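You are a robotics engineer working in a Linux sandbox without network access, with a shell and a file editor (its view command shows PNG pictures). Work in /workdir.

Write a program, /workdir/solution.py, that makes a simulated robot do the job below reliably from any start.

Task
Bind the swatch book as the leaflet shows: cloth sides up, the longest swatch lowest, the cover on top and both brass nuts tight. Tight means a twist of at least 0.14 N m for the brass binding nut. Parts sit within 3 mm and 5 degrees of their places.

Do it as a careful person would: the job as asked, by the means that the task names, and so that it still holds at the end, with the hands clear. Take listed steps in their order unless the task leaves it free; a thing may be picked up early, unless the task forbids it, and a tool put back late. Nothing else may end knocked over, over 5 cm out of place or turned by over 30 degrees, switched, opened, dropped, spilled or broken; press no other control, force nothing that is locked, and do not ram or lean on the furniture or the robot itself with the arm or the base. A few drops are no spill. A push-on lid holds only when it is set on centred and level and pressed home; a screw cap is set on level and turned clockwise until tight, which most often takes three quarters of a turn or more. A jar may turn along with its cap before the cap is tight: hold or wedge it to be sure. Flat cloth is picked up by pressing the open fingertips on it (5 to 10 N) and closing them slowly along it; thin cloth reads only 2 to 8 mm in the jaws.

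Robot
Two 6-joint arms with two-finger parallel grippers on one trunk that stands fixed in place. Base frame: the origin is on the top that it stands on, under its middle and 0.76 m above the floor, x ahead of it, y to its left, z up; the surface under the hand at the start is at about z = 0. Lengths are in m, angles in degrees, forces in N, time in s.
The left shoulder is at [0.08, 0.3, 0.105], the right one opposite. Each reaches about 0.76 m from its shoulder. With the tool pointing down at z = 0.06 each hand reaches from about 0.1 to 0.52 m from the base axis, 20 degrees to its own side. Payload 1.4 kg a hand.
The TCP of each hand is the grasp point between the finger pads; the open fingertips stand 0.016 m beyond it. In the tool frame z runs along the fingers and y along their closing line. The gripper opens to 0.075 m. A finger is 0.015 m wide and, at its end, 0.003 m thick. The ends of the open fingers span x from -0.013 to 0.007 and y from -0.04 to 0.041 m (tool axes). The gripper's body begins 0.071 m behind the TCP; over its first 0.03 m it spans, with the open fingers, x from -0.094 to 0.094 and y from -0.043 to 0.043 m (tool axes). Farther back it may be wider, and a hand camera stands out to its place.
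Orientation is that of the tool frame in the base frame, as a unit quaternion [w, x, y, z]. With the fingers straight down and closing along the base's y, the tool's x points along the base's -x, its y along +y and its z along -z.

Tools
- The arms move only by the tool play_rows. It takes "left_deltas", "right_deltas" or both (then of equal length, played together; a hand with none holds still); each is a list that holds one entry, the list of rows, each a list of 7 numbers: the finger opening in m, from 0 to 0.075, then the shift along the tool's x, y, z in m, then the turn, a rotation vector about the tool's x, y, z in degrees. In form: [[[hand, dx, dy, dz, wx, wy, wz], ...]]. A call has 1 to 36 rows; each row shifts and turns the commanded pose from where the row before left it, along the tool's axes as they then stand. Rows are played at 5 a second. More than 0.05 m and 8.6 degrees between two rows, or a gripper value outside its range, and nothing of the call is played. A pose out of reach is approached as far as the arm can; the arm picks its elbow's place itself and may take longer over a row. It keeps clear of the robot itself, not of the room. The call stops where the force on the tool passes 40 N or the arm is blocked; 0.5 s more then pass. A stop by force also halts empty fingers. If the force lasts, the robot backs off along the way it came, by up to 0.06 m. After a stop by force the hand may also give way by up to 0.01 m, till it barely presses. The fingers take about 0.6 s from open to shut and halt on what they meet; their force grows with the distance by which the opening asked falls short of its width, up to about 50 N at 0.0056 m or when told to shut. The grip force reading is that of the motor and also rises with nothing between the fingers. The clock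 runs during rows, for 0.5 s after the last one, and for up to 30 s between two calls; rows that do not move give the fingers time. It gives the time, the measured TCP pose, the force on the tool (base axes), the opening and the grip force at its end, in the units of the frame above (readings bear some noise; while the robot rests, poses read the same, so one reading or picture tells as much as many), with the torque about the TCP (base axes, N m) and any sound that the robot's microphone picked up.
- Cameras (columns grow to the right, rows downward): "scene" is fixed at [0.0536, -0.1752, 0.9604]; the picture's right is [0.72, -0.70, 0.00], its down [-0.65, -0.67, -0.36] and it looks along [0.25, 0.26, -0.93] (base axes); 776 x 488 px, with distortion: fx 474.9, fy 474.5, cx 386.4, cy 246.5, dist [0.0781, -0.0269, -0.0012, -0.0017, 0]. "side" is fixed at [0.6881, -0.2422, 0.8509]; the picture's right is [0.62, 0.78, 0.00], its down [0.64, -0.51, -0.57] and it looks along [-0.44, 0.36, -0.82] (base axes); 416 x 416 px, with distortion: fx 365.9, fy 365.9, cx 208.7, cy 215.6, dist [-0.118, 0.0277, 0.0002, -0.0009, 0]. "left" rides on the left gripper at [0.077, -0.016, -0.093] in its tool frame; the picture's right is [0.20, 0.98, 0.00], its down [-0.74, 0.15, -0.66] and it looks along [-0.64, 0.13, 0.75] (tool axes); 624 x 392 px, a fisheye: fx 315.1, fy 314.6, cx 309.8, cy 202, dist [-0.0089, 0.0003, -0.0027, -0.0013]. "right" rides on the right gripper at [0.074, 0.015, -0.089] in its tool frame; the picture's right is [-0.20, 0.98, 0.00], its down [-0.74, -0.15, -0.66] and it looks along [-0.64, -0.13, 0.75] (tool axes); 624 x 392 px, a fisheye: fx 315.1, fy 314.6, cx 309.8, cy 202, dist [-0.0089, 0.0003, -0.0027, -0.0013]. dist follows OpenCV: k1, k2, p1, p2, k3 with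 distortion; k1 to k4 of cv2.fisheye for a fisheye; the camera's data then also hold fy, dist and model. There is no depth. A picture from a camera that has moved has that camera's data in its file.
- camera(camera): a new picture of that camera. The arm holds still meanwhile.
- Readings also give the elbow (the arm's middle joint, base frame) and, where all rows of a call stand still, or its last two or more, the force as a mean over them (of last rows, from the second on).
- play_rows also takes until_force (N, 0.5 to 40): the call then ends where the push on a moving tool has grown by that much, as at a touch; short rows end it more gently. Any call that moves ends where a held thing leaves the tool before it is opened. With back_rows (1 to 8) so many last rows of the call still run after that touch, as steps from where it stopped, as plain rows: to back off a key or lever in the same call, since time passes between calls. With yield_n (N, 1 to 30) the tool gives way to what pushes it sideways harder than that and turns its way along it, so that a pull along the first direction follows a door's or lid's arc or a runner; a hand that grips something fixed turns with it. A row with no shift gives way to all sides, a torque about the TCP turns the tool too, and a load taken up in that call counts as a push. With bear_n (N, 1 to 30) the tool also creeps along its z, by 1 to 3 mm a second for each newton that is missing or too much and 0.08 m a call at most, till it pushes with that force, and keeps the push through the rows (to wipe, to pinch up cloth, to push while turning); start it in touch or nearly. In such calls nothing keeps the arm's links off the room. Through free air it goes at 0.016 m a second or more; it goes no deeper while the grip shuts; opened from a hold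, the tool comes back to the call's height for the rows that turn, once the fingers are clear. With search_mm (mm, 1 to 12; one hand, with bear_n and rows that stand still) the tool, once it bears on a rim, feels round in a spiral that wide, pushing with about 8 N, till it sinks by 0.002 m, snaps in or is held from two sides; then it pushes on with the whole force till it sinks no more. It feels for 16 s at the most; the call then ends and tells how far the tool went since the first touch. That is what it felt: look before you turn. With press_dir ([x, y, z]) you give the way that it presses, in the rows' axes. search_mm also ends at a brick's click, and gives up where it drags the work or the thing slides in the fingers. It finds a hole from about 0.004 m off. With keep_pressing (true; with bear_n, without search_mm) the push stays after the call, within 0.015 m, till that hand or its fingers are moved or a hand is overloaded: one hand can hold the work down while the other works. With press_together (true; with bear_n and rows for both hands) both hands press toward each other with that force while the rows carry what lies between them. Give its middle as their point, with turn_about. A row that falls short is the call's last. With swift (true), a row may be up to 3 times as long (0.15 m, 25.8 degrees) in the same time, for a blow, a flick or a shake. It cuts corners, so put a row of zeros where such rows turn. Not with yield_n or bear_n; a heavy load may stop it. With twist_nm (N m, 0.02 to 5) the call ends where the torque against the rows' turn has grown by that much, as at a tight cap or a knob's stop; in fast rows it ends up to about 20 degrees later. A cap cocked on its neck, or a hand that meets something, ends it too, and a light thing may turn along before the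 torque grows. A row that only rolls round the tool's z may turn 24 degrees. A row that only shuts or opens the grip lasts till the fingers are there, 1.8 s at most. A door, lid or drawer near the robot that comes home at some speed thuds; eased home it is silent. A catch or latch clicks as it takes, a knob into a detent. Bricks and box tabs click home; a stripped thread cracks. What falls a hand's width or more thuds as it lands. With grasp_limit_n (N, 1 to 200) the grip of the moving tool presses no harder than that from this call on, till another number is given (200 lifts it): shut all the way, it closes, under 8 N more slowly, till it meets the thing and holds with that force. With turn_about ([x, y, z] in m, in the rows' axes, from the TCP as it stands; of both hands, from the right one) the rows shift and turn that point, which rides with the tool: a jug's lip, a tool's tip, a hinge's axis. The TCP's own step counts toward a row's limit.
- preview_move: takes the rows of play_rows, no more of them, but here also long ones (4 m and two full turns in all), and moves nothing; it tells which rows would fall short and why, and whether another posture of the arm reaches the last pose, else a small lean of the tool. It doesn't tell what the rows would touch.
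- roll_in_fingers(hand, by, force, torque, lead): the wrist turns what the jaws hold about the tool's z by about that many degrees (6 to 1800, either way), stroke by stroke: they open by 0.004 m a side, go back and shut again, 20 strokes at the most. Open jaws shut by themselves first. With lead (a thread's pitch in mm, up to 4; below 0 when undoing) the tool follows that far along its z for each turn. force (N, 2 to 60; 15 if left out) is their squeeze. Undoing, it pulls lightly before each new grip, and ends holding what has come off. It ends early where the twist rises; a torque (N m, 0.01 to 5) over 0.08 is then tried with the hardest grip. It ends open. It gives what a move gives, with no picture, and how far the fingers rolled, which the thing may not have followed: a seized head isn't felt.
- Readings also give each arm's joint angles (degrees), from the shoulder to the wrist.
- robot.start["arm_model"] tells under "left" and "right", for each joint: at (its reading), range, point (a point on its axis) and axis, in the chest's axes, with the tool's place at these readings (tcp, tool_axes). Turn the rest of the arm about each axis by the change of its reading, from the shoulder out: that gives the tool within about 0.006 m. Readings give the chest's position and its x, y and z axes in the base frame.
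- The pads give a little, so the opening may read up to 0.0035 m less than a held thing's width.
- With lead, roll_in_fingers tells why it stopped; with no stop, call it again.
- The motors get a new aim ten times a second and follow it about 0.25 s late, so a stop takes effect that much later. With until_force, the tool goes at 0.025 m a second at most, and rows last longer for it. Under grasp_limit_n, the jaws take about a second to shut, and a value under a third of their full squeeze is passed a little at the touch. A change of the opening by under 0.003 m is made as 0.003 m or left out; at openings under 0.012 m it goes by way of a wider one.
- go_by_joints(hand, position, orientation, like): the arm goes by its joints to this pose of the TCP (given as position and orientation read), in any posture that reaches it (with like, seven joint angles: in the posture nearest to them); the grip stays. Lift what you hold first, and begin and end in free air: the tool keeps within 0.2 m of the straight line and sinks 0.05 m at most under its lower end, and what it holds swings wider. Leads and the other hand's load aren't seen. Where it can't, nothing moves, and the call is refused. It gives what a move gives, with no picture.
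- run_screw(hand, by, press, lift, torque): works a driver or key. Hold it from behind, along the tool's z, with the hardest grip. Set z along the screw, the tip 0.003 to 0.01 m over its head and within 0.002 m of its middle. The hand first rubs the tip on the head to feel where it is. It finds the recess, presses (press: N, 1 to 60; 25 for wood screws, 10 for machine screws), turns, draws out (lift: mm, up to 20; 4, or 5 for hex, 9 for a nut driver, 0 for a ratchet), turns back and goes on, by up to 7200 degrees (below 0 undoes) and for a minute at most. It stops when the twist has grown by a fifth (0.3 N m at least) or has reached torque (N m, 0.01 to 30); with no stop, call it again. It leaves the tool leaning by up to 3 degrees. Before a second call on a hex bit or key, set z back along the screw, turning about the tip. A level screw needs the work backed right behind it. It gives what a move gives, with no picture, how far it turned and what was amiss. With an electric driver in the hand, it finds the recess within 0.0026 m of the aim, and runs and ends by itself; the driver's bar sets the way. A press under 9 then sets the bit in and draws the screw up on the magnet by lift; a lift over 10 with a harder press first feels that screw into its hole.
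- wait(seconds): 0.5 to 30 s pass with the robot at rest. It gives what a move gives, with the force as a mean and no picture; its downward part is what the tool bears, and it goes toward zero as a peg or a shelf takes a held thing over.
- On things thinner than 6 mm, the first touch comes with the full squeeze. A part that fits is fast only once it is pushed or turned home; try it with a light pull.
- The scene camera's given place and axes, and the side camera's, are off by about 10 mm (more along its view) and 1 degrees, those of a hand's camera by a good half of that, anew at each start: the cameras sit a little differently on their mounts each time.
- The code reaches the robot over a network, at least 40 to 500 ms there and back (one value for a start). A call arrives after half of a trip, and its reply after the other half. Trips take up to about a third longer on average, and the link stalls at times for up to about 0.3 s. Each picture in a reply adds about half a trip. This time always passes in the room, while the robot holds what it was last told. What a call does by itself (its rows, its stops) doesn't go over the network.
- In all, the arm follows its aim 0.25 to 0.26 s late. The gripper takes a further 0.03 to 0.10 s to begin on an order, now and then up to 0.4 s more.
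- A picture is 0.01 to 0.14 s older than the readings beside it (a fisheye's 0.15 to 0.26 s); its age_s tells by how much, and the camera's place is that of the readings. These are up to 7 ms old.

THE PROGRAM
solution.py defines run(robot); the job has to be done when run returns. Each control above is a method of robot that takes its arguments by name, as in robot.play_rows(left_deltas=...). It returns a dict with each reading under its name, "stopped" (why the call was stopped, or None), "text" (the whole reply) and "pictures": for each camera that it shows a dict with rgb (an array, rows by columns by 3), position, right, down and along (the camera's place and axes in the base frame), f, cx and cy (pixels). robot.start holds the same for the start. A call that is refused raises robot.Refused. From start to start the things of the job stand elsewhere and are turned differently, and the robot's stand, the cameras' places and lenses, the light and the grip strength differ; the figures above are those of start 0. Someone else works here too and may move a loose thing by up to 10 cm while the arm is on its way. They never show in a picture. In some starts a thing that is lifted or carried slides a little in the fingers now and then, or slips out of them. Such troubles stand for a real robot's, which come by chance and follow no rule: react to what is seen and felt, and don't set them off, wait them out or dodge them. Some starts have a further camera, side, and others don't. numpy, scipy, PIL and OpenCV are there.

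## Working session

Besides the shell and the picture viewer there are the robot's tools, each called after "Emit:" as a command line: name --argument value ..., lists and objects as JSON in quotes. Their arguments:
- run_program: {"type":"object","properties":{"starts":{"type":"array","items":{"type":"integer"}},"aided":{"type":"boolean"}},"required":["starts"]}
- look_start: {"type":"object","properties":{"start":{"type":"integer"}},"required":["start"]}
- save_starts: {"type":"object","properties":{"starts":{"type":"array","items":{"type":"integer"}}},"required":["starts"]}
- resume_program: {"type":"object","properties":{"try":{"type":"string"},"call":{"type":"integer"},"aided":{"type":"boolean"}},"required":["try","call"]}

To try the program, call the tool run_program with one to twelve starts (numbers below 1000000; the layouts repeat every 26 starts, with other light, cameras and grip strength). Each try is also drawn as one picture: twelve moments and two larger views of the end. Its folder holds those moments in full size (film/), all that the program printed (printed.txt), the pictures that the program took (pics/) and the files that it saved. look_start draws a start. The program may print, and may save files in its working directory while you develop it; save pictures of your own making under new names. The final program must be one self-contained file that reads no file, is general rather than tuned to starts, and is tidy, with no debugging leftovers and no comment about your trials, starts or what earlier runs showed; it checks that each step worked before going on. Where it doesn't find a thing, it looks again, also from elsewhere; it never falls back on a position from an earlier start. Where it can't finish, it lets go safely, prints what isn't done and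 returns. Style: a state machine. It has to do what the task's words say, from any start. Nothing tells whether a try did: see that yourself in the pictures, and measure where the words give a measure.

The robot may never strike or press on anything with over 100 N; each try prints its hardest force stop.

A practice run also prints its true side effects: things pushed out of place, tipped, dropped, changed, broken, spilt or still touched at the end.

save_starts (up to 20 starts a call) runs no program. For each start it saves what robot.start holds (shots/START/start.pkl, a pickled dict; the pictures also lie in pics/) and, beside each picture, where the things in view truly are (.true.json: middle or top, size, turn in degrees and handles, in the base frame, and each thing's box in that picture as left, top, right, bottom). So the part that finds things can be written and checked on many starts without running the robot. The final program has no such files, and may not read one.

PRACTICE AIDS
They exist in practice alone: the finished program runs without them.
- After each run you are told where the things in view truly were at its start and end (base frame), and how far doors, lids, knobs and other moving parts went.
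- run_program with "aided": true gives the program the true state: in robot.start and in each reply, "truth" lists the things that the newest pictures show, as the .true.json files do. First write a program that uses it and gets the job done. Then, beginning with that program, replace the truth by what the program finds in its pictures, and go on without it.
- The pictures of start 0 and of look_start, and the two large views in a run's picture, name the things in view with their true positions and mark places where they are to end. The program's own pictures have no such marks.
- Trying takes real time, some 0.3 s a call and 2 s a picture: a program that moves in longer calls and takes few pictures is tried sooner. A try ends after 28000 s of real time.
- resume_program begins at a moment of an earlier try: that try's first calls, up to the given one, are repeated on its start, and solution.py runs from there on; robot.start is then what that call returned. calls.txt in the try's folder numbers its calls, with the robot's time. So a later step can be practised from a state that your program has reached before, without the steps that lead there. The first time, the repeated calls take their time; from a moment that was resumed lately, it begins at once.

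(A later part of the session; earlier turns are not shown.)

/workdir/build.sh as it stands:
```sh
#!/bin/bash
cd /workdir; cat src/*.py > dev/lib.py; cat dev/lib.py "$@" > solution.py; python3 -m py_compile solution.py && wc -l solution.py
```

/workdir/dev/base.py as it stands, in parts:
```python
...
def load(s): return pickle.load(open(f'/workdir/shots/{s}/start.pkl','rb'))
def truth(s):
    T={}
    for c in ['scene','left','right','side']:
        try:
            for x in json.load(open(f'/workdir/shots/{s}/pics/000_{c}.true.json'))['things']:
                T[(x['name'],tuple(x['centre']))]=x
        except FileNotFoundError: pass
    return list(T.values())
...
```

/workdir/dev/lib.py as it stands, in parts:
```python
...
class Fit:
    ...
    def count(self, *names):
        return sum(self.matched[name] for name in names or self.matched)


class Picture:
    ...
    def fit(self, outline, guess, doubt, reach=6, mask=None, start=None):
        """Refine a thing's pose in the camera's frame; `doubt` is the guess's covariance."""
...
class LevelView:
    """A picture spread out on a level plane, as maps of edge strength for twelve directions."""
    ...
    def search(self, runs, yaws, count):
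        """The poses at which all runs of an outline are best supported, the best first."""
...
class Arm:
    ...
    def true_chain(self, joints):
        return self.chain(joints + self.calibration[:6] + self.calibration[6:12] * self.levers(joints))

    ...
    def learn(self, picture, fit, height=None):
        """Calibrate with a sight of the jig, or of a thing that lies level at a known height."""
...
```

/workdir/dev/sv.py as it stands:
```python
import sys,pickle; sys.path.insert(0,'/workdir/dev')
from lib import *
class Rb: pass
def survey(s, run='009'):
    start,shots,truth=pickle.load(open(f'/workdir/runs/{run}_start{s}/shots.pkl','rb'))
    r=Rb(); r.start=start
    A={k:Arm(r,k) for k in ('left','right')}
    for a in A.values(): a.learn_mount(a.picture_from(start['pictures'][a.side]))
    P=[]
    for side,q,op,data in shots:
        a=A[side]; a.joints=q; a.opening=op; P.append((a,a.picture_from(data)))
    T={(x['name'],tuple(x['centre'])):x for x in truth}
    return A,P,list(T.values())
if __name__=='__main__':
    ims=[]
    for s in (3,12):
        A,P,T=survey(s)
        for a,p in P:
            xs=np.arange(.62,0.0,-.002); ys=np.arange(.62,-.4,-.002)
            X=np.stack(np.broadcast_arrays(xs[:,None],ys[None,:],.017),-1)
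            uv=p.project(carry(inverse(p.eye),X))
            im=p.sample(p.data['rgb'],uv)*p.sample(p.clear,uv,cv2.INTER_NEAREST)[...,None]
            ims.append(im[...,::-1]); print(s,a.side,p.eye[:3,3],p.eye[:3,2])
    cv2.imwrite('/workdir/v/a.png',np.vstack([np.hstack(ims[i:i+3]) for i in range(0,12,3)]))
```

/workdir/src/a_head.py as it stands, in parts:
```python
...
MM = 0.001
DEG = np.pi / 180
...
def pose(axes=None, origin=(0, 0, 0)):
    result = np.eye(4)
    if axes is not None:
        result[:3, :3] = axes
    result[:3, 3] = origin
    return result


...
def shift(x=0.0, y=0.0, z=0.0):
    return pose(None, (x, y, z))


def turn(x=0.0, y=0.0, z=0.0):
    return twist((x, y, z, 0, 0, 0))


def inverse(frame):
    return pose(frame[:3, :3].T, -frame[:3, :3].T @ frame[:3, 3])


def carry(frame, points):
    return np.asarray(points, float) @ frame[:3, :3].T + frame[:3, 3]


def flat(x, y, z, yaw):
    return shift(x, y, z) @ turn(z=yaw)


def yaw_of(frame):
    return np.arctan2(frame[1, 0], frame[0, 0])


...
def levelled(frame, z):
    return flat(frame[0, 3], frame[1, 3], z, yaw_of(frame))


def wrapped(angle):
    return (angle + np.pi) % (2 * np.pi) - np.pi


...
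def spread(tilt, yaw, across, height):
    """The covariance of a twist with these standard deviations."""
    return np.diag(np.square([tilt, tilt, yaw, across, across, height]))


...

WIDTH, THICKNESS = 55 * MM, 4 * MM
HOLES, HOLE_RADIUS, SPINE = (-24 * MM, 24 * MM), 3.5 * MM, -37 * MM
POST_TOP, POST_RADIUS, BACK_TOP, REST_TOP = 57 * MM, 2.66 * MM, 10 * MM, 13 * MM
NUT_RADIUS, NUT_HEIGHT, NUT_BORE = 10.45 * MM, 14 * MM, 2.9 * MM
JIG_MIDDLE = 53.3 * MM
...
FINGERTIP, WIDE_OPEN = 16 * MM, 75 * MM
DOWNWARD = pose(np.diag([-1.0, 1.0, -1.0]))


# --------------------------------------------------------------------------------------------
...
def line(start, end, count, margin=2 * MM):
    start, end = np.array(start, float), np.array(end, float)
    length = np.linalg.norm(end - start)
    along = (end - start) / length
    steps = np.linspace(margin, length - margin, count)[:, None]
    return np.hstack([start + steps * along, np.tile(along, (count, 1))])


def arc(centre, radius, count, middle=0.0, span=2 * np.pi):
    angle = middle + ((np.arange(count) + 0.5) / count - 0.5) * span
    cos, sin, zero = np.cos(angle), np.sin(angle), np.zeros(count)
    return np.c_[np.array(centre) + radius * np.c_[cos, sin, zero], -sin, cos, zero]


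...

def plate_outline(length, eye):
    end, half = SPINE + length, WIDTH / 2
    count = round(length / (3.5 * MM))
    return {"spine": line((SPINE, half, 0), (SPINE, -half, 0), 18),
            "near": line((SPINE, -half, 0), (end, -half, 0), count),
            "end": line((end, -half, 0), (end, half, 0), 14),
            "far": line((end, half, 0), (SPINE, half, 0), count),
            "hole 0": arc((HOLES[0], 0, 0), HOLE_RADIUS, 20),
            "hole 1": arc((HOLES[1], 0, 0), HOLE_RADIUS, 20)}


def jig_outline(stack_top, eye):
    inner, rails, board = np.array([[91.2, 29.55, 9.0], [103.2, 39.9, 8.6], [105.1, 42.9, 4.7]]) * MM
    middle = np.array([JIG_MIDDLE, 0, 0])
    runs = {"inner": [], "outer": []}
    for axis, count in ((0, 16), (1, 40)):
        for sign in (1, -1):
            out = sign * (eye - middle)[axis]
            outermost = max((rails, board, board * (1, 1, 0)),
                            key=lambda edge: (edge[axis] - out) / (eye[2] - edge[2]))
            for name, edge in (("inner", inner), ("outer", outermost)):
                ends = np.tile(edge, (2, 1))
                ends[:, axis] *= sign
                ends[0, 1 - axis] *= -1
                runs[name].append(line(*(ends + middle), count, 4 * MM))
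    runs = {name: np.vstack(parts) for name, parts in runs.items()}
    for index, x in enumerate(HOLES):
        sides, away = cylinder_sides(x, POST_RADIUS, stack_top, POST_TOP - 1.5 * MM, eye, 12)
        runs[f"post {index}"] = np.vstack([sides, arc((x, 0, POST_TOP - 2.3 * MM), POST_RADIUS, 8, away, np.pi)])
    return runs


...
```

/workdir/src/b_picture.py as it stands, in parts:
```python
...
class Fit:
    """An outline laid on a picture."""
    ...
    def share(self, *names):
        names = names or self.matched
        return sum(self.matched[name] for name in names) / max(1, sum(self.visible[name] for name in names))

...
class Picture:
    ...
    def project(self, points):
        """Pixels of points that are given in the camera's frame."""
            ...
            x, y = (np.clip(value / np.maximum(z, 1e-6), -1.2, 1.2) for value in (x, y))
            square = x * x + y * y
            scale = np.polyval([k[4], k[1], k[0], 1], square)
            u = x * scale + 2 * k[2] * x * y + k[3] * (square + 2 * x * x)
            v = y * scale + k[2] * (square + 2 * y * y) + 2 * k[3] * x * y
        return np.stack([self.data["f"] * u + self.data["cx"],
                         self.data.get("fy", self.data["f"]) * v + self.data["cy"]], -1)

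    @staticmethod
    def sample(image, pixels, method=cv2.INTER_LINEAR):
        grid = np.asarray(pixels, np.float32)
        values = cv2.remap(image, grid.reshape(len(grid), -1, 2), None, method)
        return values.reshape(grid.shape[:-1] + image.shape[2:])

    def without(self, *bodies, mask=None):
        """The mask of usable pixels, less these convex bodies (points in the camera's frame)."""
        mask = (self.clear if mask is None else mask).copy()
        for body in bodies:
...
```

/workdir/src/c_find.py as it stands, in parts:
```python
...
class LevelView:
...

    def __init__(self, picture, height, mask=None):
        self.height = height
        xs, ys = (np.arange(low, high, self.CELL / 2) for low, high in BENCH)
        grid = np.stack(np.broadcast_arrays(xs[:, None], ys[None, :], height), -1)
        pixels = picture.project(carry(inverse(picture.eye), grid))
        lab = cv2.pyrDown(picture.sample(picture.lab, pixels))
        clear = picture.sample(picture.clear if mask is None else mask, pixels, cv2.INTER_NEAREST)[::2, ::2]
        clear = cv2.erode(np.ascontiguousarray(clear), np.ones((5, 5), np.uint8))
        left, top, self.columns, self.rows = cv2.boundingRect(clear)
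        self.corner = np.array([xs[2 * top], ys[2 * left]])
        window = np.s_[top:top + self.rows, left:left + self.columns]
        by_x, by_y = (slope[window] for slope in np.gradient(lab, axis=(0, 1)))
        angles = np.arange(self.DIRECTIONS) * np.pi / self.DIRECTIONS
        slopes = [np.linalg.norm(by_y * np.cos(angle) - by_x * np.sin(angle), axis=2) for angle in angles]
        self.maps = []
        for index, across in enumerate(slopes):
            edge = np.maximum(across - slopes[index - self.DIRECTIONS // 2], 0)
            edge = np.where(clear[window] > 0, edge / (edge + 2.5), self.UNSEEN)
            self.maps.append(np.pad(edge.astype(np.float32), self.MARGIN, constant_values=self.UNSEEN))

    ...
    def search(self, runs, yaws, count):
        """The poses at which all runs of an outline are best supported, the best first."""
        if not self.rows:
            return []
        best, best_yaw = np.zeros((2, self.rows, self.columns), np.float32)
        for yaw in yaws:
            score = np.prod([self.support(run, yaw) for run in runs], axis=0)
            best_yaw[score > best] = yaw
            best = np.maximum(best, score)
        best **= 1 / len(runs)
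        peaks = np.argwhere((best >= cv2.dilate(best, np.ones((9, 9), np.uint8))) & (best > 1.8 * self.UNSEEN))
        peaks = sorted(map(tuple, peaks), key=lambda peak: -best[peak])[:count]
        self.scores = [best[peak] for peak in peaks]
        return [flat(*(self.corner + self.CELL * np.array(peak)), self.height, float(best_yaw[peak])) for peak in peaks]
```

```bash
cd /workdir && cat > dev/t2.py <<'EOF'
from sv import *
import time
np.set_printoptions(precision=1, suppress=True, linewidth=200)
from base import load, truth
def jig_runs():
    r=jig_outline(0.01,np.array([JIG_MIDDLE,0,1.0]))
    out=[]
    for k in ('inner','outer'):
        x=r[k]; out+= [x[:32:2], x[32:72:2], x[72::2]]
    return out
def find_jig(p):
    best=[]
    for h in (-0.015,0.009,0.03):
        V=LevelView(p,h)
        for c,sc in zip(V.search(jig_runs(),np.arange(0,180,3)*DEG,2),getattr(V,'scores',[])):
            for back in (0,1):
                g=inverse(p.eye)@c@shift(JIG_MIDDLE,0,-0.009)@turn(z=np.pi*back)@shift(-JIG_MIDDLE)
                f=p.fit(partial(jig_outline,BACK_TOP),g,spread(3*DEG,3*DEG,.02,.015),4)
                best.append((f.count(),sc,f))
    best.sort(key=lambda e:-e[0])
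    return best
for s in range(0,26):
    st=load(s); T=truth(s)
    for cam in ('scene',):
        if cam not in st['pictures']: continue
        p=Picture(st['pictures'][cam]); t=time.time(); B=find_jig(p)
        for n,sc,f in B[:1]:
            F=p.eye@f.in_camera; print(s,cam,f"{time.time()-t:.1f}",n,f"{sc:.2f}",F[:3,3]*1e3,f"{np.degrees(yaw_of(F)):.0f}",' '.join(f"{k}:{f.matched[k]}/{f.visible[k]}" for k in f.matched),[ (b[0],round(np.degrees(yaw_of(p.eye@b[2].in_camera)))) for b in B[1:5]])
for s in (3,10,12,16,19,25):
    A,P,T=survey(s)
    for a,p in P[2:5]:
        t=time.time(); B=find_jig(p)
        for n,sc,f in B[:1]:
            F=p.eye@f.in_camera; print(s,a.side,f"{time.time()-t:.1f}",n,f"{sc:.2f}",F[:3,3]*1e3,f"{np.degrees(yaw_of(F)):.0f}",' '.join(f"{k}:{f.matched[k]}/{f.visible[k]}" for k in f.matched))
EOF
cd dev && python3 t2.py
```

```text
0 scene 1.3 282 0.79 [298.2 116.2 -14.2] -90 inner:112/112 outer:112/112 post 0:26/32 post 1:32/32 [(281, -90), (281, -90), (224, 90), (223, 90)]
1 scene 1.4 285 0.78 [287.2 207.7  -5.2] -90 inner:112/112 outer:110/112 post 0:31/32 post 1:32/32 [(285, -90), (285, -90), (222, 90), (222, 90)]
2 scene 1.3 217 0.57 [269.5 200.8  12.1] -91 inner:81/112 outer:90/112 post 0:14/32 post 1:32/32 [(213, -91), (212, -90), (189, 90), (189, 90)]
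3 scene 1.3 287 0.83 [295.6 211.3  -0. ] -90 inner:111/112 outer:112/112 post 0:32/32 post 1:32/32 [(287, -90), (286, -90), (223, 90), (223, 90)]
4 scene 1.3 288 0.79 [297.9 110.3 -14.9] -89 inner:112/112 outer:112/112 post 0:32/32 post 1:32/32 [(288, -89), (234, 91), (232, 91), (228, 91)]
5 scene 1.3 286 0.73 [295.3  97.    1.4] -91 inner:112/112 outer:112/112 post 0:30/32 post 1:32/32 [(286, -91), (285, -91), (224, 89), (223, 89)]
6 scene 1.3 288 0.70 [264.2 122.2  18.6] -89 inner:112/112 outer:112/112 post 0:32/32 post 1:32/32 [(288, -89), (288, -89), (227, 91), (226, 91)]
7 scene 1.3 214 0.59 [287.  220.7  15. ] -89 inner:85/112 outer:92/112 post 0:5/32 post 1:32/32 [(213, -89), (211, -89), (186, 91), (186, 91)]
8 scene 1.3 286 0.78 [274.4 125.   -7. ] -90 inner:112/112 outer:112/112 post 0:30/32 post 1:32/32 [(286, -90), (285, -90), (224, 90), (223, 90)]
9 scene 1.3 283 0.78 [283.4 114.   -6.5] -90 inner:112/112 outer:111/112 post 0:28/32 post 1:32/32 [(282, -90), (282, -90), (222, 90), (222, 90)]
10 scene 1.4 211 0.55 [274.1 224.   -0.9] -90 inner:88/112 outer:83/112 post 0:8/32 post 1:32/32 [(211, -91), (209, -90), (191, 89), (190, 89)]
11 scene 1.4 288 0.80 [272.5 167.9   4.5] -90 inner:112/112 outer:112/112 post 0:32/32 post 1:32/32 [(288, -90), (287, -90), (224, 90), (224, 90)]
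12 scene 1.4 285 0.84 [286.7  99.8 -23. ] -90 inner:112/112 outer:109/112 post 0:32/32 post 1:32/32 [(285, -90), (285, -90), (221, 90), (221, 90)]
13 scene 1.2 288 0.80 [282.3 122.8 -14.8] -90 inner:112/112 outer:112/112 post 0:32/32 post 1:32/32 [(288, -90), (287, -90), (224, 90), (224, 90)]
14 scene 1.3 207 0.59 [256.8 207.8  35. ] -89 inner:89/112 outer:86/112 post 0:0/32 post 1:32/32 [(203, -89), (188, 91), (186, 91), (182, 91)]
15 scene 1.3 288 0.79 [251.6 196.  -14.6] -89 inner:112/112 outer:112/112 post 0:32/32 post 1:32/32 [(288, -89), (288, -89), (224, 91), (224, 91)]
16 scene 1.4 281 0.79 [298.3 203.9  -6. ] -90 inner:112/112 outer:111/112 post 0:26/32 post 1:32/32 [(280, -90), (280, -90), (223, 90), (223, 90)]
17 scene 1.3 212 0.59 [281.9 238.8   4. ] -90 inner:94/112 outer:86/112 post 0:0/32 post 1:32/32 [(212, -90), (210, -90), (189, -90), (188, 91)]
18 scene 1.4 273 0.69 [283.5 242.8   8.3] -89 inner:107/112 outer:102/112 post 0:32/32 post 1:32/32 [(272, -89), (271, -89), (210, 91), (209, 91)]
19 scene 1.4 275 0.75 [279.3 200.3 -12.1] -90 inner:112/112 outer:102/112 post 0:30/32 post 1:31/32 [(273, -90), (264, -90), (215, 90), (213, 90)]
20 scene 1.3 287 0.80 [287.7  97.2 -10.7] -90 inner:112/112 outer:111/112 post 0:32/32 post 1:32/32 [(287, -90), (287, -90), (222, 90), (222, 90)]
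21 scene 1.4 288 0.80 [294.3 140.2 -17.4] -89 inner:112/112 outer:112/112 post 0:32/32 post 1:32/32 [(288, -89), (288, -89), (227, 90), (227, 90)]
22 scene 1.4 284 0.81 [283.2 101.4 -23.4] -90 inner:110/112 outer:110/112 post 0:32/32 post 1:32/32 [(283, -90), (283, -90), (220, 90), (219, 90)]
23 scene 1.4 286 0.76 [303.8 237.2  10.2] -90 inner:111/112 outer:111/112 post 0:32/32 post 1:32/32 [(286, -90), (285, -90), (223, 90), (222, 90)]
24 scene 1.4 272 0.71 [280.6 205.2 -13.5] -90 inner:112/112 outer:96/112 post 0:32/32 post 1:32/32 [(272, -90), (231, -90), (215, 91), (215, -90)]
25 scene 1.3 287 0.76 [304.8  48.7   0.2] -91 inner:112/112 outer:111/112 post 0:32/32 post 1:32/32 [(287, -91), (287, -91), (223, 89), (223, 89)]
3 left 1.0 177 0.40 [279.9 212.3  -3.3] -88 inner:58/62 outer:62/69 post 0:25/25 post 1:32/32
3 left 1.1 254 0.69 [275.1 215.4  -3.8] -88 inner:98/100 outer:96/101 post 0:30/32 post 1:30/32
3 left 0.9 140 0.34 [536.6 -86.   17.7] -85 inner:80/112 outer:47/107 post 0:5/32 post 1:8/32
10 left 1.3 194 0.42 [290.3 215.8   0.4] -88 inner:61/62 outer:70/75 post 0:31/31 post 1:32/32
10 left 1.0 261 0.62 [284.3 205.3   1.4] -88 inner:97/101 outer:100/102 post 0:32/32 post 1:32/32
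10 left 0.8 124 0.32 [ 543.2 -214.6   33.9] 95 inner:75/101 outer:37/93 post 0:5/32 post 1:7/32
12 left 1.1 147 0.37 [280.3 147.6  16.7] -92 inner:55/57 outer:48/57 post 0:20/25 post 1:24/28
12 left 1.1 216 0.50 [288.6 101.7   7.3] -92 inner:74/76 outer:78/83 post 0:32/32 post 1:32/32
12 left 0.9 244 0.62 [283.5  80.9   6.4] -92 inner:94/94 outer:87/88 post 0:32/32 post 1:31/32
16 left 1.0 210 0.48 [298.8 217.5   3.5] -86 inner:77/85 outer:69/70 post 0:32/32 post 1:32/32
16 left 1.0 250 0.69 [286.9 203.6   3.7] -86 inner:98/100 outer:91/98 post 0:32/32 post 1:29/32
16 left 0.9 126 0.34 [ 214.9 -110.6   23. ] -1 inner:66/112 outer:47/98 post 0:10/32 post 1:3/32
19 left 1.1 129 0.44 [265.7 120.2 -13.7] 87 inner:57/60 outer:72/75 post 0:0/0 post 1:0/0
19 left 1.1 266 0.67 [287.  217.8  -1.4] -93 inner:101/104 outer:102/104 post 0:31/32 post 1:32/32
19 left 0.8 110 0.31 [ 382.3 -129.4  -29.1] -173 inner:53/112 outer:47/112 post 0:7/32 post 1:3/32
25 left 1.0 89 0.33 [186.1 273.8 -13.6] -69 inner:66/70 outer:4/69 post 0:12/32 post 1:7/32
25 left 1.1 194 0.46 [276.8  67.   -4.8] -90 inner:70/72 outer:72/80 post 0:27/27 post 1:25/29
25 left 0.9 267 0.67 [279.8  65.8  -4.4] -90 inner:112/112 outer:92/92 post 0:31/32 post 1:32/32
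```

```bash
cd /workdir && python3 - <<'EOF'
s=open('src/c_find.py').read().replace("        self.scores = [best[peak] for peak in peaks]\n","")
s=s.replace("def __init__(self, picture, height, mask=None):","def __init__(self, picture, height):").replace("picture.clear if mask is None else mask","picture.clear")
s+='''def find_jig(picture):
    """The best fit of the jig, with the book's back in it, or None."""
    outline = partial(jig_outline, BACK_TOP)
    from_above = outline(np.array([JIG_MIDDLE, 0, 1]))
    runs = [run[::2] for name in ("inner", "outer") for run in np.split(from_above[name], (32, 72))]
    fits = []
    for height in (-0.012, 0.009, 0.03):
        for frame in LevelView(picture, height).search(runs, np.arange(0, 180, 3) * DEG, 2):
            for yaw in (0, np.pi):
                guess = frame @ flat(JIG_MIDDLE, 0, -BACK_TOP, yaw) @ shift(-JIG_MIDDLE)
                fits.append(picture.fit(outline, inverse(picture.eye) @ guess, ROUGHLY, 4))
    fits = [fit for fit in fits if min(fit.share("inner"), fit.share("outer")) > 0.65 and fit.count() > 170
            and max(fit.count("post 0"), fit.count("post 1")) > 24]
    return max(fits, key=Fit.count, default=None)


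def plate_length(picture, in_camera):
    """Tell from the label at its free end how long a plate is. The dark cover has no label."""
    def colour(x_range, y_range):
        xs, ys = np.meshgrid(np.linspace(*x_range, 5), np.linspace(*y_range, 9))
        pixels = picture.project(carry(in_camera, np.c_[xs.ravel(), ys.ravel(), 0 * xs.ravel()] * MM))
        usable = picture.sample(picture.clear, pixels, cv2.INTER_NEAREST) > 0
        return picture.sample(picture.lab, pixels)[usable] if usable.mean() > 0.4 else None

    def whiteness(colours, percentile):
        return np.percentile(colours[:, 0] - np.hypot(colours[:, 1], colours[:, 2]), percentile)

    cloth = colour((-16, 16), (-10, 22))
    if cloth is None:
        return None
    cloth, scores = np.median(cloth, axis=0), {None: 5.0}
    for length in LENGTHS[:-1]:
        end = (SPINE + length) / MM
        label, before = colour((end - 8, end - 3), (-13, 13)), colour((end - 22, end - 13), (-20, 20))
        if label is not None and before is not None:
            scores[length] = (whiteness(label, 70) - whiteness(before, 70)
                              - np.linalg.norm(np.median(before, axis=0) - cloth))
    if cloth[0] < 45 and np.hypot(*cloth[1:]) < 10:
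        scores[COVER] = 12.0
    plate_length.scores, plate_length.cloth = scores, cloth
    return max(scores, key=scores.get)


def find_plates(picture):
    """Each plate in the picture, as its length (None where that is hidden) and its fit."""
    hole_end = partial(plate_outline, COVER, with_end=False)
    runs = [run[::2] for run in hole_end(None).values()]
    for frame in LevelView(picture, 0.012).search(runs, np.arange(0, 360, 3) * DEG, 16):
        fit = picture.fit(hole_end, inverse(picture.eye) @ frame, ROUGHLY, picture.reach(frame, 3 * MM))
        length = plate_length(picture, fit.in_camera)
        if length:
            fit = picture.fit(partial(plate_outline, length), inverse(picture.eye) @ frame, ROUGHLY, 3, start=fit.in_camera)
        yield length, fit


def find_nuts(picture):
    """The fit of each nut in the picture."""
    rim, bore = arc((0, 0, 0), NUT_RADIUS, 24), arc((0, 0, 0), NUT_BORE, 8)
    for frame in LevelView(picture, NUT_HEIGHT).search([*np.split(rim, 3), bore], [0], 10):
        fit = picture.fit(nut_outline, inverse(picture.eye) @ frame, ROUGHLY, picture.reach(frame, 2 * MM))
        yield fit


'''
open('src/c_find.py','w').write(s)
s=open('src/a_head.py').read()
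s=s.replace("WIDTH, THICKNESS = 55 * MM, 4 * MM\n","LENGTHS = [length * MM for length in (175, 164, 153, 142, 131, 120, 109, 98, 87)]\nCOVER = LENGTHS[-1]\nWIDTH, THICKNESS = 55 * MM, 4 * MM\n")
s=s.replace("DOWNWARD = pose(np.diag([-1.0, 1.0, -1.0]))\n","DOWNWARD = pose(np.diag([-1.0, 1.0, -1.0]))\nROUGHLY = spread(3 * DEG, 3 * DEG, 0.02, 0.015)\n")
old=s[s.index("def plate_outline"):s.index("def jig_outline")]
new='''def plate_outline(length, eye, with_end=True):
    end, half = SPINE + length, WIDTH / 2
    count = round(length / (3.5 * MM))
    runs = {"spine": line((SPINE, half, 0), (SPINE, -half, 0), 18),
            "near": line((SPINE, -half, 0), (end, -half, 0), count),
            "far": line((end, half, 0), (SPINE, half, 0), count),
            "hole 0": arc((HOLES[0], 0, 0), HOLE_RADIUS, 20),
            "hole 1": arc((HOLES[1], 0, 0), HOLE_RADIUS, 20)}
    if with_end:
        runs["end"] = line((end, -half, 0), (end, half, 0), 14)
    return runs


'''
s=s.replace(old,new)
open('src/a_head.py','w').write(s)
s=open('src/b_picture.py').read()
s=s.replace('''    @staticmethod
    def sample(''','''    def reach(self, frame, length):
        """How many pixels this length spans at the frame's place."""
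        return max(3.0, self.data["f"] * length / np.linalg.norm((frame - self.eye)[:3, 3]))

    @staticmethod
    def sample(''')
open('src/b_picture.py','w').write(s)
EOF
cat > dev/t3.py <<'EOF'
from sv import *
import time, sys
np.set_printoptions(precision=0, suppress=True, linewidth=200)
from base import load, truth
def cal(A,P):
    a=A['left']
    for _,p in P[2:5]:
        p.eye=a.true_chain(p.joints)[0]@a.mount
        f=find_jig(p)
        if f:
            if a.first_jig is None: a.first_jig=levelled(p.eye@f.in_camera,0)
            a.learn(p,f)
    for b,p in P: p.eye=b.true_chain(p.joints)[0]@b.mount
def pics():
    for s in (3,10,12,16,19,25):
        A,P,T=survey(s); cal(A,P)
        for i,(a,p) in enumerate(P): yield f"{s}.{i}",p,T
    for s in range(0,26,2):
        st=load(s); yield f"{s}.sc",Picture(st['pictures']['scene']),truth(s)
if __name__=='__main__':
  rows=[]
  for name,p,T in pics():
    plates=[(x['size'][0], flat(*x['centre'],x['yaw']*DEG)@shift(-x['size'][0]/2-SPINE)) for x in T if 'canvas' in x['name'] or 'book cover' in x['name']]
    nuts=[np.array(x['centre']) for x in T if 'binding nut' in x['name']]
    for L,f in find_plates(p):
        c=p.eye@f.in_camera
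        n,F=min(plates,key=lambda e:np.linalg.norm((e[1]-c)[:2,3])); d=(c-F)[:2,3]*1e3; dy=np.degrees(wrapped(yaw_of(c)-yaw_of(F)))
        rows.append(('p',name,np.hypot(*d)<35 and abs(dy)<10,round(n*1e3),round((L or 0)*1e3),f,c,d,dict(plate_length.scores),plate_length.cloth))
    for f in find_nuts(p):
        c=p.eye@f.in_camera; d=min((np.linalg.norm(c[:2,3]-n[:2]) for n in nuts),default=1)
        ring=p.sample(p.lab,p.project(carry(f.in_camera,arc((0,0,0),.007,16)[:,:3])))
        core=p.sample(p.lab,p.project(carry(f.in_camera,arc((0,0,0),.0008,4)[:,:3])))
        rows.append(('n',name,d<.03,f,c,d,np.median(ring,0),ring.std(0),core.mean(0)))
  pickle.dump(rows,open('/tmp/rows.pkl','wb'))
EOF
./build.sh && cd dev && time python3 t3.py && cat > t3b.py <<'EOF'
from sv import *
np.set_printoptions(precision=0, suppress=True, linewidth=200)
rows=pickle.load(open('/tmp/rows.pkl','rb'))
sh=lambda f:' '.join(f"{f.matched[k]}/{f.visible[k]}" for k in f.matched)
def q(f): return min(f.share('hole 0','hole 1'),f.share('near','far'),f.share('spine')+.15)
P=[r for r in rows if r[0]=='p']
print('true',sum(r[2] for r in P),np.histogram([q(r[5]) for r in P if r[2]],np.arange(0,1.11,.1))[0])
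print('false',np.histogram([q(r[5]) for r in P if not r[2]],np.arange(0,1.11,.1))[0])
for r in P:
    if r[2] and q(r[5])>.6 and r[3]!=r[4] or not r[2] and q(r[5])>.6:
        print(r[1:5],sh(r[5]),r[6][:3,3]*1e3,r[7],{round((k or 0)*1e3):round(float(v)) for k,v in r[8].items() if v>0},r[9])
EOF
python3 t3b.py
```

```text
693 solution.py
true 256 [ 0  6  8  6 20 43 41 26 30 26 50]
false [  0  48 103 100 111 129  24   9   4   0   0]
('3.3', np.False_, 120, 0) 18/18 25/25 23/25 10/20 20/20 [453. -85.  23.] [  9. -32.] {0: 5} [68.  2. -2.]
('3.4', np.True_, 175, 0) 17/18 24/25 25/25 13/20 20/20 [365. -35.  13.] [8. 2.] {0: 5, 175: 4, 98: 0} [ 43.   7. -23.]
('3.4', np.False_, 120, 0) 18/18 25/25 23/25 7/20 20/20 [452. -88.  24.] [  8. -35.] {0: 5} [70.  2. -2.]
('10.2', np.True_, 120, 0) 18/18 25/25 25/25 8/20 20/20 [333. -29.  18.] [-11.  13.] {0: 5, 120: 0, 109: 1} [93.  1. -6.]
('10.3', np.True_, 120, 0) 16/18 25/25 25/25 6/20 20/20 [333. -32.  21.] [-11.  10.] {0: 5, 109: 4} [86.  1. -7.]
('10.3', np.False_, 120, 0) 18/18 25/25 25/25 6/20 20/20 [346. -78.  21.] [  2. -37.] {0: 5} [85.  1. -7.]
('10.4', np.True_, 142, 0) 18/18 25/25 19/19 14/20 20/20 [ 87. -90.  27.] [-7.  6.] {0: 5} [91. -4. 56.]
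('10.4', np.True_, 175, 0) 15/18 20/25 25/25 12/20 15/20 [245. -37.  15.] [-10.  -0.] {0: 5, 175: 4} [ 49.   9. -30.]
('10.4', np.False_, 120, 0) 11/18 7/25 25/25 17/20 15/20 [310. -64.  15.] [-34. -22.] {0: 5} [84.  5. 14.]
('12.1', np.False_, 98, 0) 11/18 25/25 8/25 15/20 14/20 [351. 308.  15.] [13. -4.] {0: 5} [62. 31. 39.]
('12.2', np.True_, 164, 0) 9/18 10/25 21/25 12/20 16/20 [179. 329.  13.] [13.  0.] {0: 5} [58.  2. 11.]
('12.3', np.True_, 120, 0) 17/18 25/25 25/25 10/20 20/20 [ 403. -156.   19.] [-28.  -0.] {0: 5, 109: 4} [78. -1. -3.]
('12.3', np.False_, 120, 0) 18/18 25/25 25/25 11/20 20/20 [ 417. -202.   19.] [-14. -46.] {0: 5} [78. -1. -2.]
('12.5', np.True_, 87, 153) 18/18 30/44 25/44 12/20 13/20 2/14 [392. -14.  20.] [-28.  -5.] {0: 5, 153: 17, 87: 12} [27.  0.  0.]
('12.5', np.False_, 120, 0) 13/13 25/25 14/14 8/20 19/20 [ 417. -207.   16.] [-13. -51.] {0: 5, 109: 0} [72. -1. -2.]
('16.3', np.True_, 120, 164) 18/18 34/47 35/47 17/20 20/20 4/14 [394. -90.  19.] [-4. 17.] {0: 5, 164: 7} [85.  1.  2.]
('16.3', np.False_, 120, 0) 18/18 25/25 22/25 11/20 19/20 [ 391. -141.   17.] [ -6. -34.] {0: 5} [82.  1.  2.]
('16.4', np.True_, 120, 175) 18/18 36/50 21/21 10/20 17/20 3/14 [389. -87.  24.] [-8. 20.] {0: 5, 175: 14, 120: 8} [78.  1.  2.]
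('16.4', np.False_, 109, 0) 18/18 25/25 22/25 9/20 18/20 [ 220. -134.   17.] [ -7. -40.] {0: 5} [ 66. -21. -10.]
('16.4', np.False_, 142, 0) 12/15 23/25 2/5 12/20 15/20 [168. -93.  13.] [ 23. -25.] {0: 5} [88.  5. 32.]
('16.5', np.False_, 109, 0) 10/18 14/25 19/25 16/20 15/20 [ 232. -311.   13.] [   4. -217.] {0: 5} [47.  5. 28.]
('16.5', np.False_, 142, 0) 14/18 23/25 9/25 10/20 16/20 [166. -93.  13.] [ 21. -24.] {0: 5} [92. -5. 63.]
('19.1', np.False_, 98, 0) 10/18 25/25 7/25 12/20 14/20 [394. 445.  19.] [24. -1.] {0: 5} [64. 36. 44.]
('19.3', np.False_, 120, 0) 18/18 25/25 25/25 7/20 20/20 [ 359. -115.   21.] [-16. -52.] {0: 5} [69.  1. -1.]
('19.3', np.True_, 142, 0) 18/18 13/13 1/2 20/20 0/0 [102. -97.  19.] [-20.   7.] {0: 5} [52.  2.  8.]
('19.4', np.True_, 142, 0) 18/18 25/25 15/15 18/20 20/20 [ 107. -103.   23.] [-15.   1.] {0: 5} [82.  5. 58.]
('19.4', np.True_, 109, 0) 12/18 7/25 25/25 14/20 14/20 [ 223. -122.   14.] [ 15. -19.] {0: 5} [71.  8. 16.]
('25.0', np.False_, 120, 0) 18/18 25/25 24/25 8/20 18/20 [ 442. -236.   -6.] [ -4. -39.] {0: 5} [60. -0. -4.]
('25.1', np.True_, 164, 0) 18/18 23/23 10/10 12/20 4/5 [192. 285.  20.] [-2.  4.] {0: 5} [79.  4. 25.]
('25.1', np.True_, 98, 0) 18/18 10/25 24/25 16/20 11/20 [392. 320.  10.] [28. 12.] {0: 5} [74.  8. 20.]
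('25.3', np.True_, 120, 0) 12/18 24/25 25/25 16/20 20/20 [ 441. -190.   19.] [-5.  7.] {0: 5, 109: 2} [77.  1. -1.]
('25.3', np.False_, 120, 0) 18/18 24/25 23/25 10/20 20/20 [ 440. -239.   19.] [ -5. -42.] {0: 5} [75.  1. -0.]
('25.4', np.True_, 175, 164) 18/18 34/47 45/47 9/20 20/20 14/14 [ 355. -159.   23.] [-6.  9.] {0: 5, 164: 23} [ 47.   5. -16.]
('25.4', np.True_, 120, 0) 18/18 21/25 9/9 5/20 20/20 [ 438. -186.   23.] [-8. 11.] {0: 5, 109: 1} [74.  0. -1.]
('25.4', np.False_, 109, 0) 18/18 25/25 25/25 11/20 17/20 [ 273. -241.   18.] [ -2. -41.] {0: 5, 131: 5} [ 65. -17. -10.]
('25.5', np.False_, 142, 0) 12/18 24/25 7/25 12/20 15/20 [ 218. -216.   11.] [ 28. -31.] {0: 5} [86.  3. 60.]
('0.sc', np.False_, 87, 0) 18/18 25/25 25/25 17/20 15/20 [290. 106.  29.] [-155.   37.] {0: 5} [46.  1. -7.]
('0.sc', np.False_, 120, 0) 18/18 25/25 25/25 12/20 13/20 [ 451. -167.    6.] [ 20. -44.] {0: 5} [58.  1. -6.]
('2.sc', np.True_, 131, 98) 18/18 26/28 25/28 20/20 20/20 0/14 [247. 389.  24.] [-10.  -9.] {0: 5, 98: 35} [30. 34. 16.]
('2.sc', np.True_, 164, 142) 18/18 39/41 28/41 20/20 20/20 0/14 [161. 405.  31.] [-11.  -9.] {0: 5, 142: 25} [58.  3. 19.]
('2.sc', np.True_, 153, 142) 18/18 38/41 28/41 15/20 14/20 0/14 [418. 402.  21.] [ -8. -11.] {0: 5, 153: 8, 142: 46, 120: 1} [ 26. -15.   7.]
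('2.sc', np.False_, 120, 0) 18/18 25/25 25/25 9/20 20/20 [ 388. -144.   31.] [-10. -63.] {0: 5} [61.  1. -5.]
('4.sc', np.False_, 87, 120) 17/18 34/34 33/34 7/20 20/20 14/14 [604.  -0. -11.] [162. -80.] {0: 5, 120: 46, 87: 12} [42.  1.  2.]
('6.sc', np.True_, 120, 0) 18/18 25/25 25/25 20/20 20/20 [ 447. -206.   28.] [-11.  10.] {0: 5, 109: 0} [50. -0. -8.]
('6.sc', np.True_, 98, 87) 18/18 25/25 24/25 13/20 20/20 8/14 [329. 369.  28.] [-16.  13.] {0: 5, 98: 10, 87: 12} [20.  2. -3.]
('6.sc', np.False_, 120, 0) 18/18 18/25 25/25 7/20 20/20 [ 437. -254.   12.] [-21. -39.] {0: 5, 109: 2} [53. -0. -9.]
('8.sc', np.False_, 120, 164) 15/18 45/47 47/47 20/20 9/20 12/14 [594. -46. -16.] [142.  41.] {0: 5, 164: 33, 87: 12} [17.  1. -2.]
('8.sc', np.False_, 120, 120) 18/18 33/34 32/34 8/20 20/20 11/14 [589. -86.  -4.] [137.   0.] {0: 5, 120: 47, 87: 12} [33.  1.  4.]
('8.sc', np.False_, 120, 0) 18/18 25/25 24/25 10/20 15/20 [ 461. -120.    5.] [  9. -33.] {0: 5} [50.  0. -4.]
('8.sc', np.False_, 120, 153) 18/18 43/44 41/44 15/20 16/20 4/14 [ 598. -113.  -18.] [146. -26.] {0: 5, 153: 44, 87: 12} [36.  0.  3.]
('10.sc', np.True_, 98, 0) 18/18 25/25 23/25 20/20 20/20 [392. 399.  14.] [-4. 11.] {0: 5} [57. 40. 47.]
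('10.sc', np.True_, 153, 98) 18/18 27/28 28/28 20/20 20/20 2/14 [480. 415.  16.] [-3. 10.] {0: 5, 98: 11} [ 29. -15.   9.]
('10.sc', np.False_, 120, 0) 18/18 25/25 25/25 11/20 20/20 [348. -78.   9.] [  4. -36.] {0: 5} [77.  3. -6.]
('10.sc', np.False_, 109, 0) 12/18 21/25 23/25 8/20 20/20 [ 185. -125.   15.] [  5. -35.] {0: 5, 131: 3, 109: 1} [ 68. -22. -19.]
('12.sc', np.True_, 120, 0) 18/18 25/25 25/25 20/20 20/20 [ 430. -167.   12.] [ -1. -11.] {0: 5, 120: 3} [59.  1.  1.]
('12.sc', np.True_, 87, 153) 18/18 27/44 26/44 17/20 12/20 1/14 [421. -22.   6.] [  1. -13.] {0: 5, 153: 13, 87: 12} [29.  1.  2.]
('12.sc', np.False_, 120, 0) 18/18 25/25 25/25 13/20 20/20 [ 449. -213.    2.] [ 18. -57.] {0: 5} [54.  1.  1.]
('14.sc', np.True_, 131, 109) 18/18 26/31 31/31 20/20 17/20 2/14 [239. 405.  30.] [-24.  -5.] {0: 5, 109: 33, 98: 14} [26. 30. 14.]
('14.sc', np.True_, 164, 0) 18/18 25/25 23/25 20/20 15/20 [152. 396.  39.] [-26.  -7.] {0: 5} [53.  1. 19.]
('14.sc', np.False_, 120, 0) 18/18 25/25 25/25 8/20 20/20 [366. -99.  31.] [  4. -54.] {0: 5, 109: 0, 98: 0} [61. -1. -3.]
('16.sc', np.False_, 87, 0) 18/18 17/25 25/25 17/20 16/20 [293. 200.  26.] [-124.   40.] {0: 5} [54.  2.  0.]
('18.sc', np.True_, 164, 142) 18/18 40/41 28/41 20/20 20/20 0/14 [165. 460.  31.] [-2. 29.] {0: 5, 142: 18} [70.  6. 23.]
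('18.sc', np.True_, 131, 0) 18/18 22/25 21/25 20/20 20/20 [252. 445.  21.] [ 0. 31.] {0: 5} [37. 40. 20.]
('18.sc', np.False_, 153, 120) 18/18 30/34 28/34 20/20 14/20 0/14 [425. 459.  16.] [ 3. 37.] {0: 5, 131: 7, 120: 22, 98: 13} [ 32. -16.   9.]
('18.sc', np.False_, 120, 0) 18/18 25/25 25/25 8/20 20/20 [ 389. -118.   15.] [  0. -16.] {0: 5} [69.  2. -3.]
('22.sc', np.False_, 120, 0) 18/18 25/25 25/25 8/20 20/20 [ 459. -232.    5.] [  7. -56.] {0: 5} [52.  0. -5.]
('24.sc', np.True_, 164, 0) 18/18 23/25 19/25 20/20 20/20 [156. 378.   8.] [-1. -9.] {0: 5, 164: 4} [62.  4. 16.]
('24.sc', np.True_, 153, 120) 18/18 30/34 29/34 20/20 20/20 0/14 [405. 428.   7.] [-3. -8.] {0: 5, 120: 77} [ 33. -16.   6.]
('24.sc', np.False_, 87, 0) 18/18 25/25 25/25 12/20 13/20 [275. 207.  35.] [-134.   -6.] {0: 5} [ 49.   3. -12.]
('24.sc', np.False_, 120, 0) 18/18 25/25 25/25 11/20 20/20 [ 349. -150.   11.] [  1. -54.] {0: 5} [ 62.   3. -11.]
real	0m55.233s
user	0m53.149s
sys	0m1.621s
```

```bash
cd /workdir/dev && cat > t4.py <<'EOF'
from t3 import *
PICS=list(pics())
for n,p,T in PICS: pass
pickle.dump(PICS,open('/tmp/pics.pkl','wb'))
rows=pickle.load(open('/tmp/rows.pkl','rb')); D={n:p for n,p,T in PICS}
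def q(f): return min(f.share('hole 0','hole 1'),f.share('near','far'),f.share('spine')+.15)
ims=[]
for L in (175,120,87,142):
    R=[r for r in rows if r[0]=='p' and r[2] and r[3]==L and q(r[5])>.6 and 'sc' not in r[1]][:16]
    for r in R+[None]*(16-len(R)):
        im=np.zeros((80,200,3),np.uint8)
        if r:
            p=D[r[1]]; X=np.stack(np.broadcast_arrays(np.arange(-50,150)[None,:]*MM,np.arange(40,-40,-1)[:,None]*MM,0),-1)
            uv=p.project(carry(r[5].in_camera,X)); im=np.ascontiguousarray(p.sample(p.data['rgb'],uv,cv2.INTER_CUBIC)[...,::-1]); cv2.putText(im,r[1],(0,10),0,.35,(0,255,255))
        ims.append(im)
cv2.imwrite('/workdir/v/a.png',np.vstack([np.hstack(ims[i:i+8]) for i in range(0,64,8)]))
EOF
python3 t4.py
```

```text
(no output)
```

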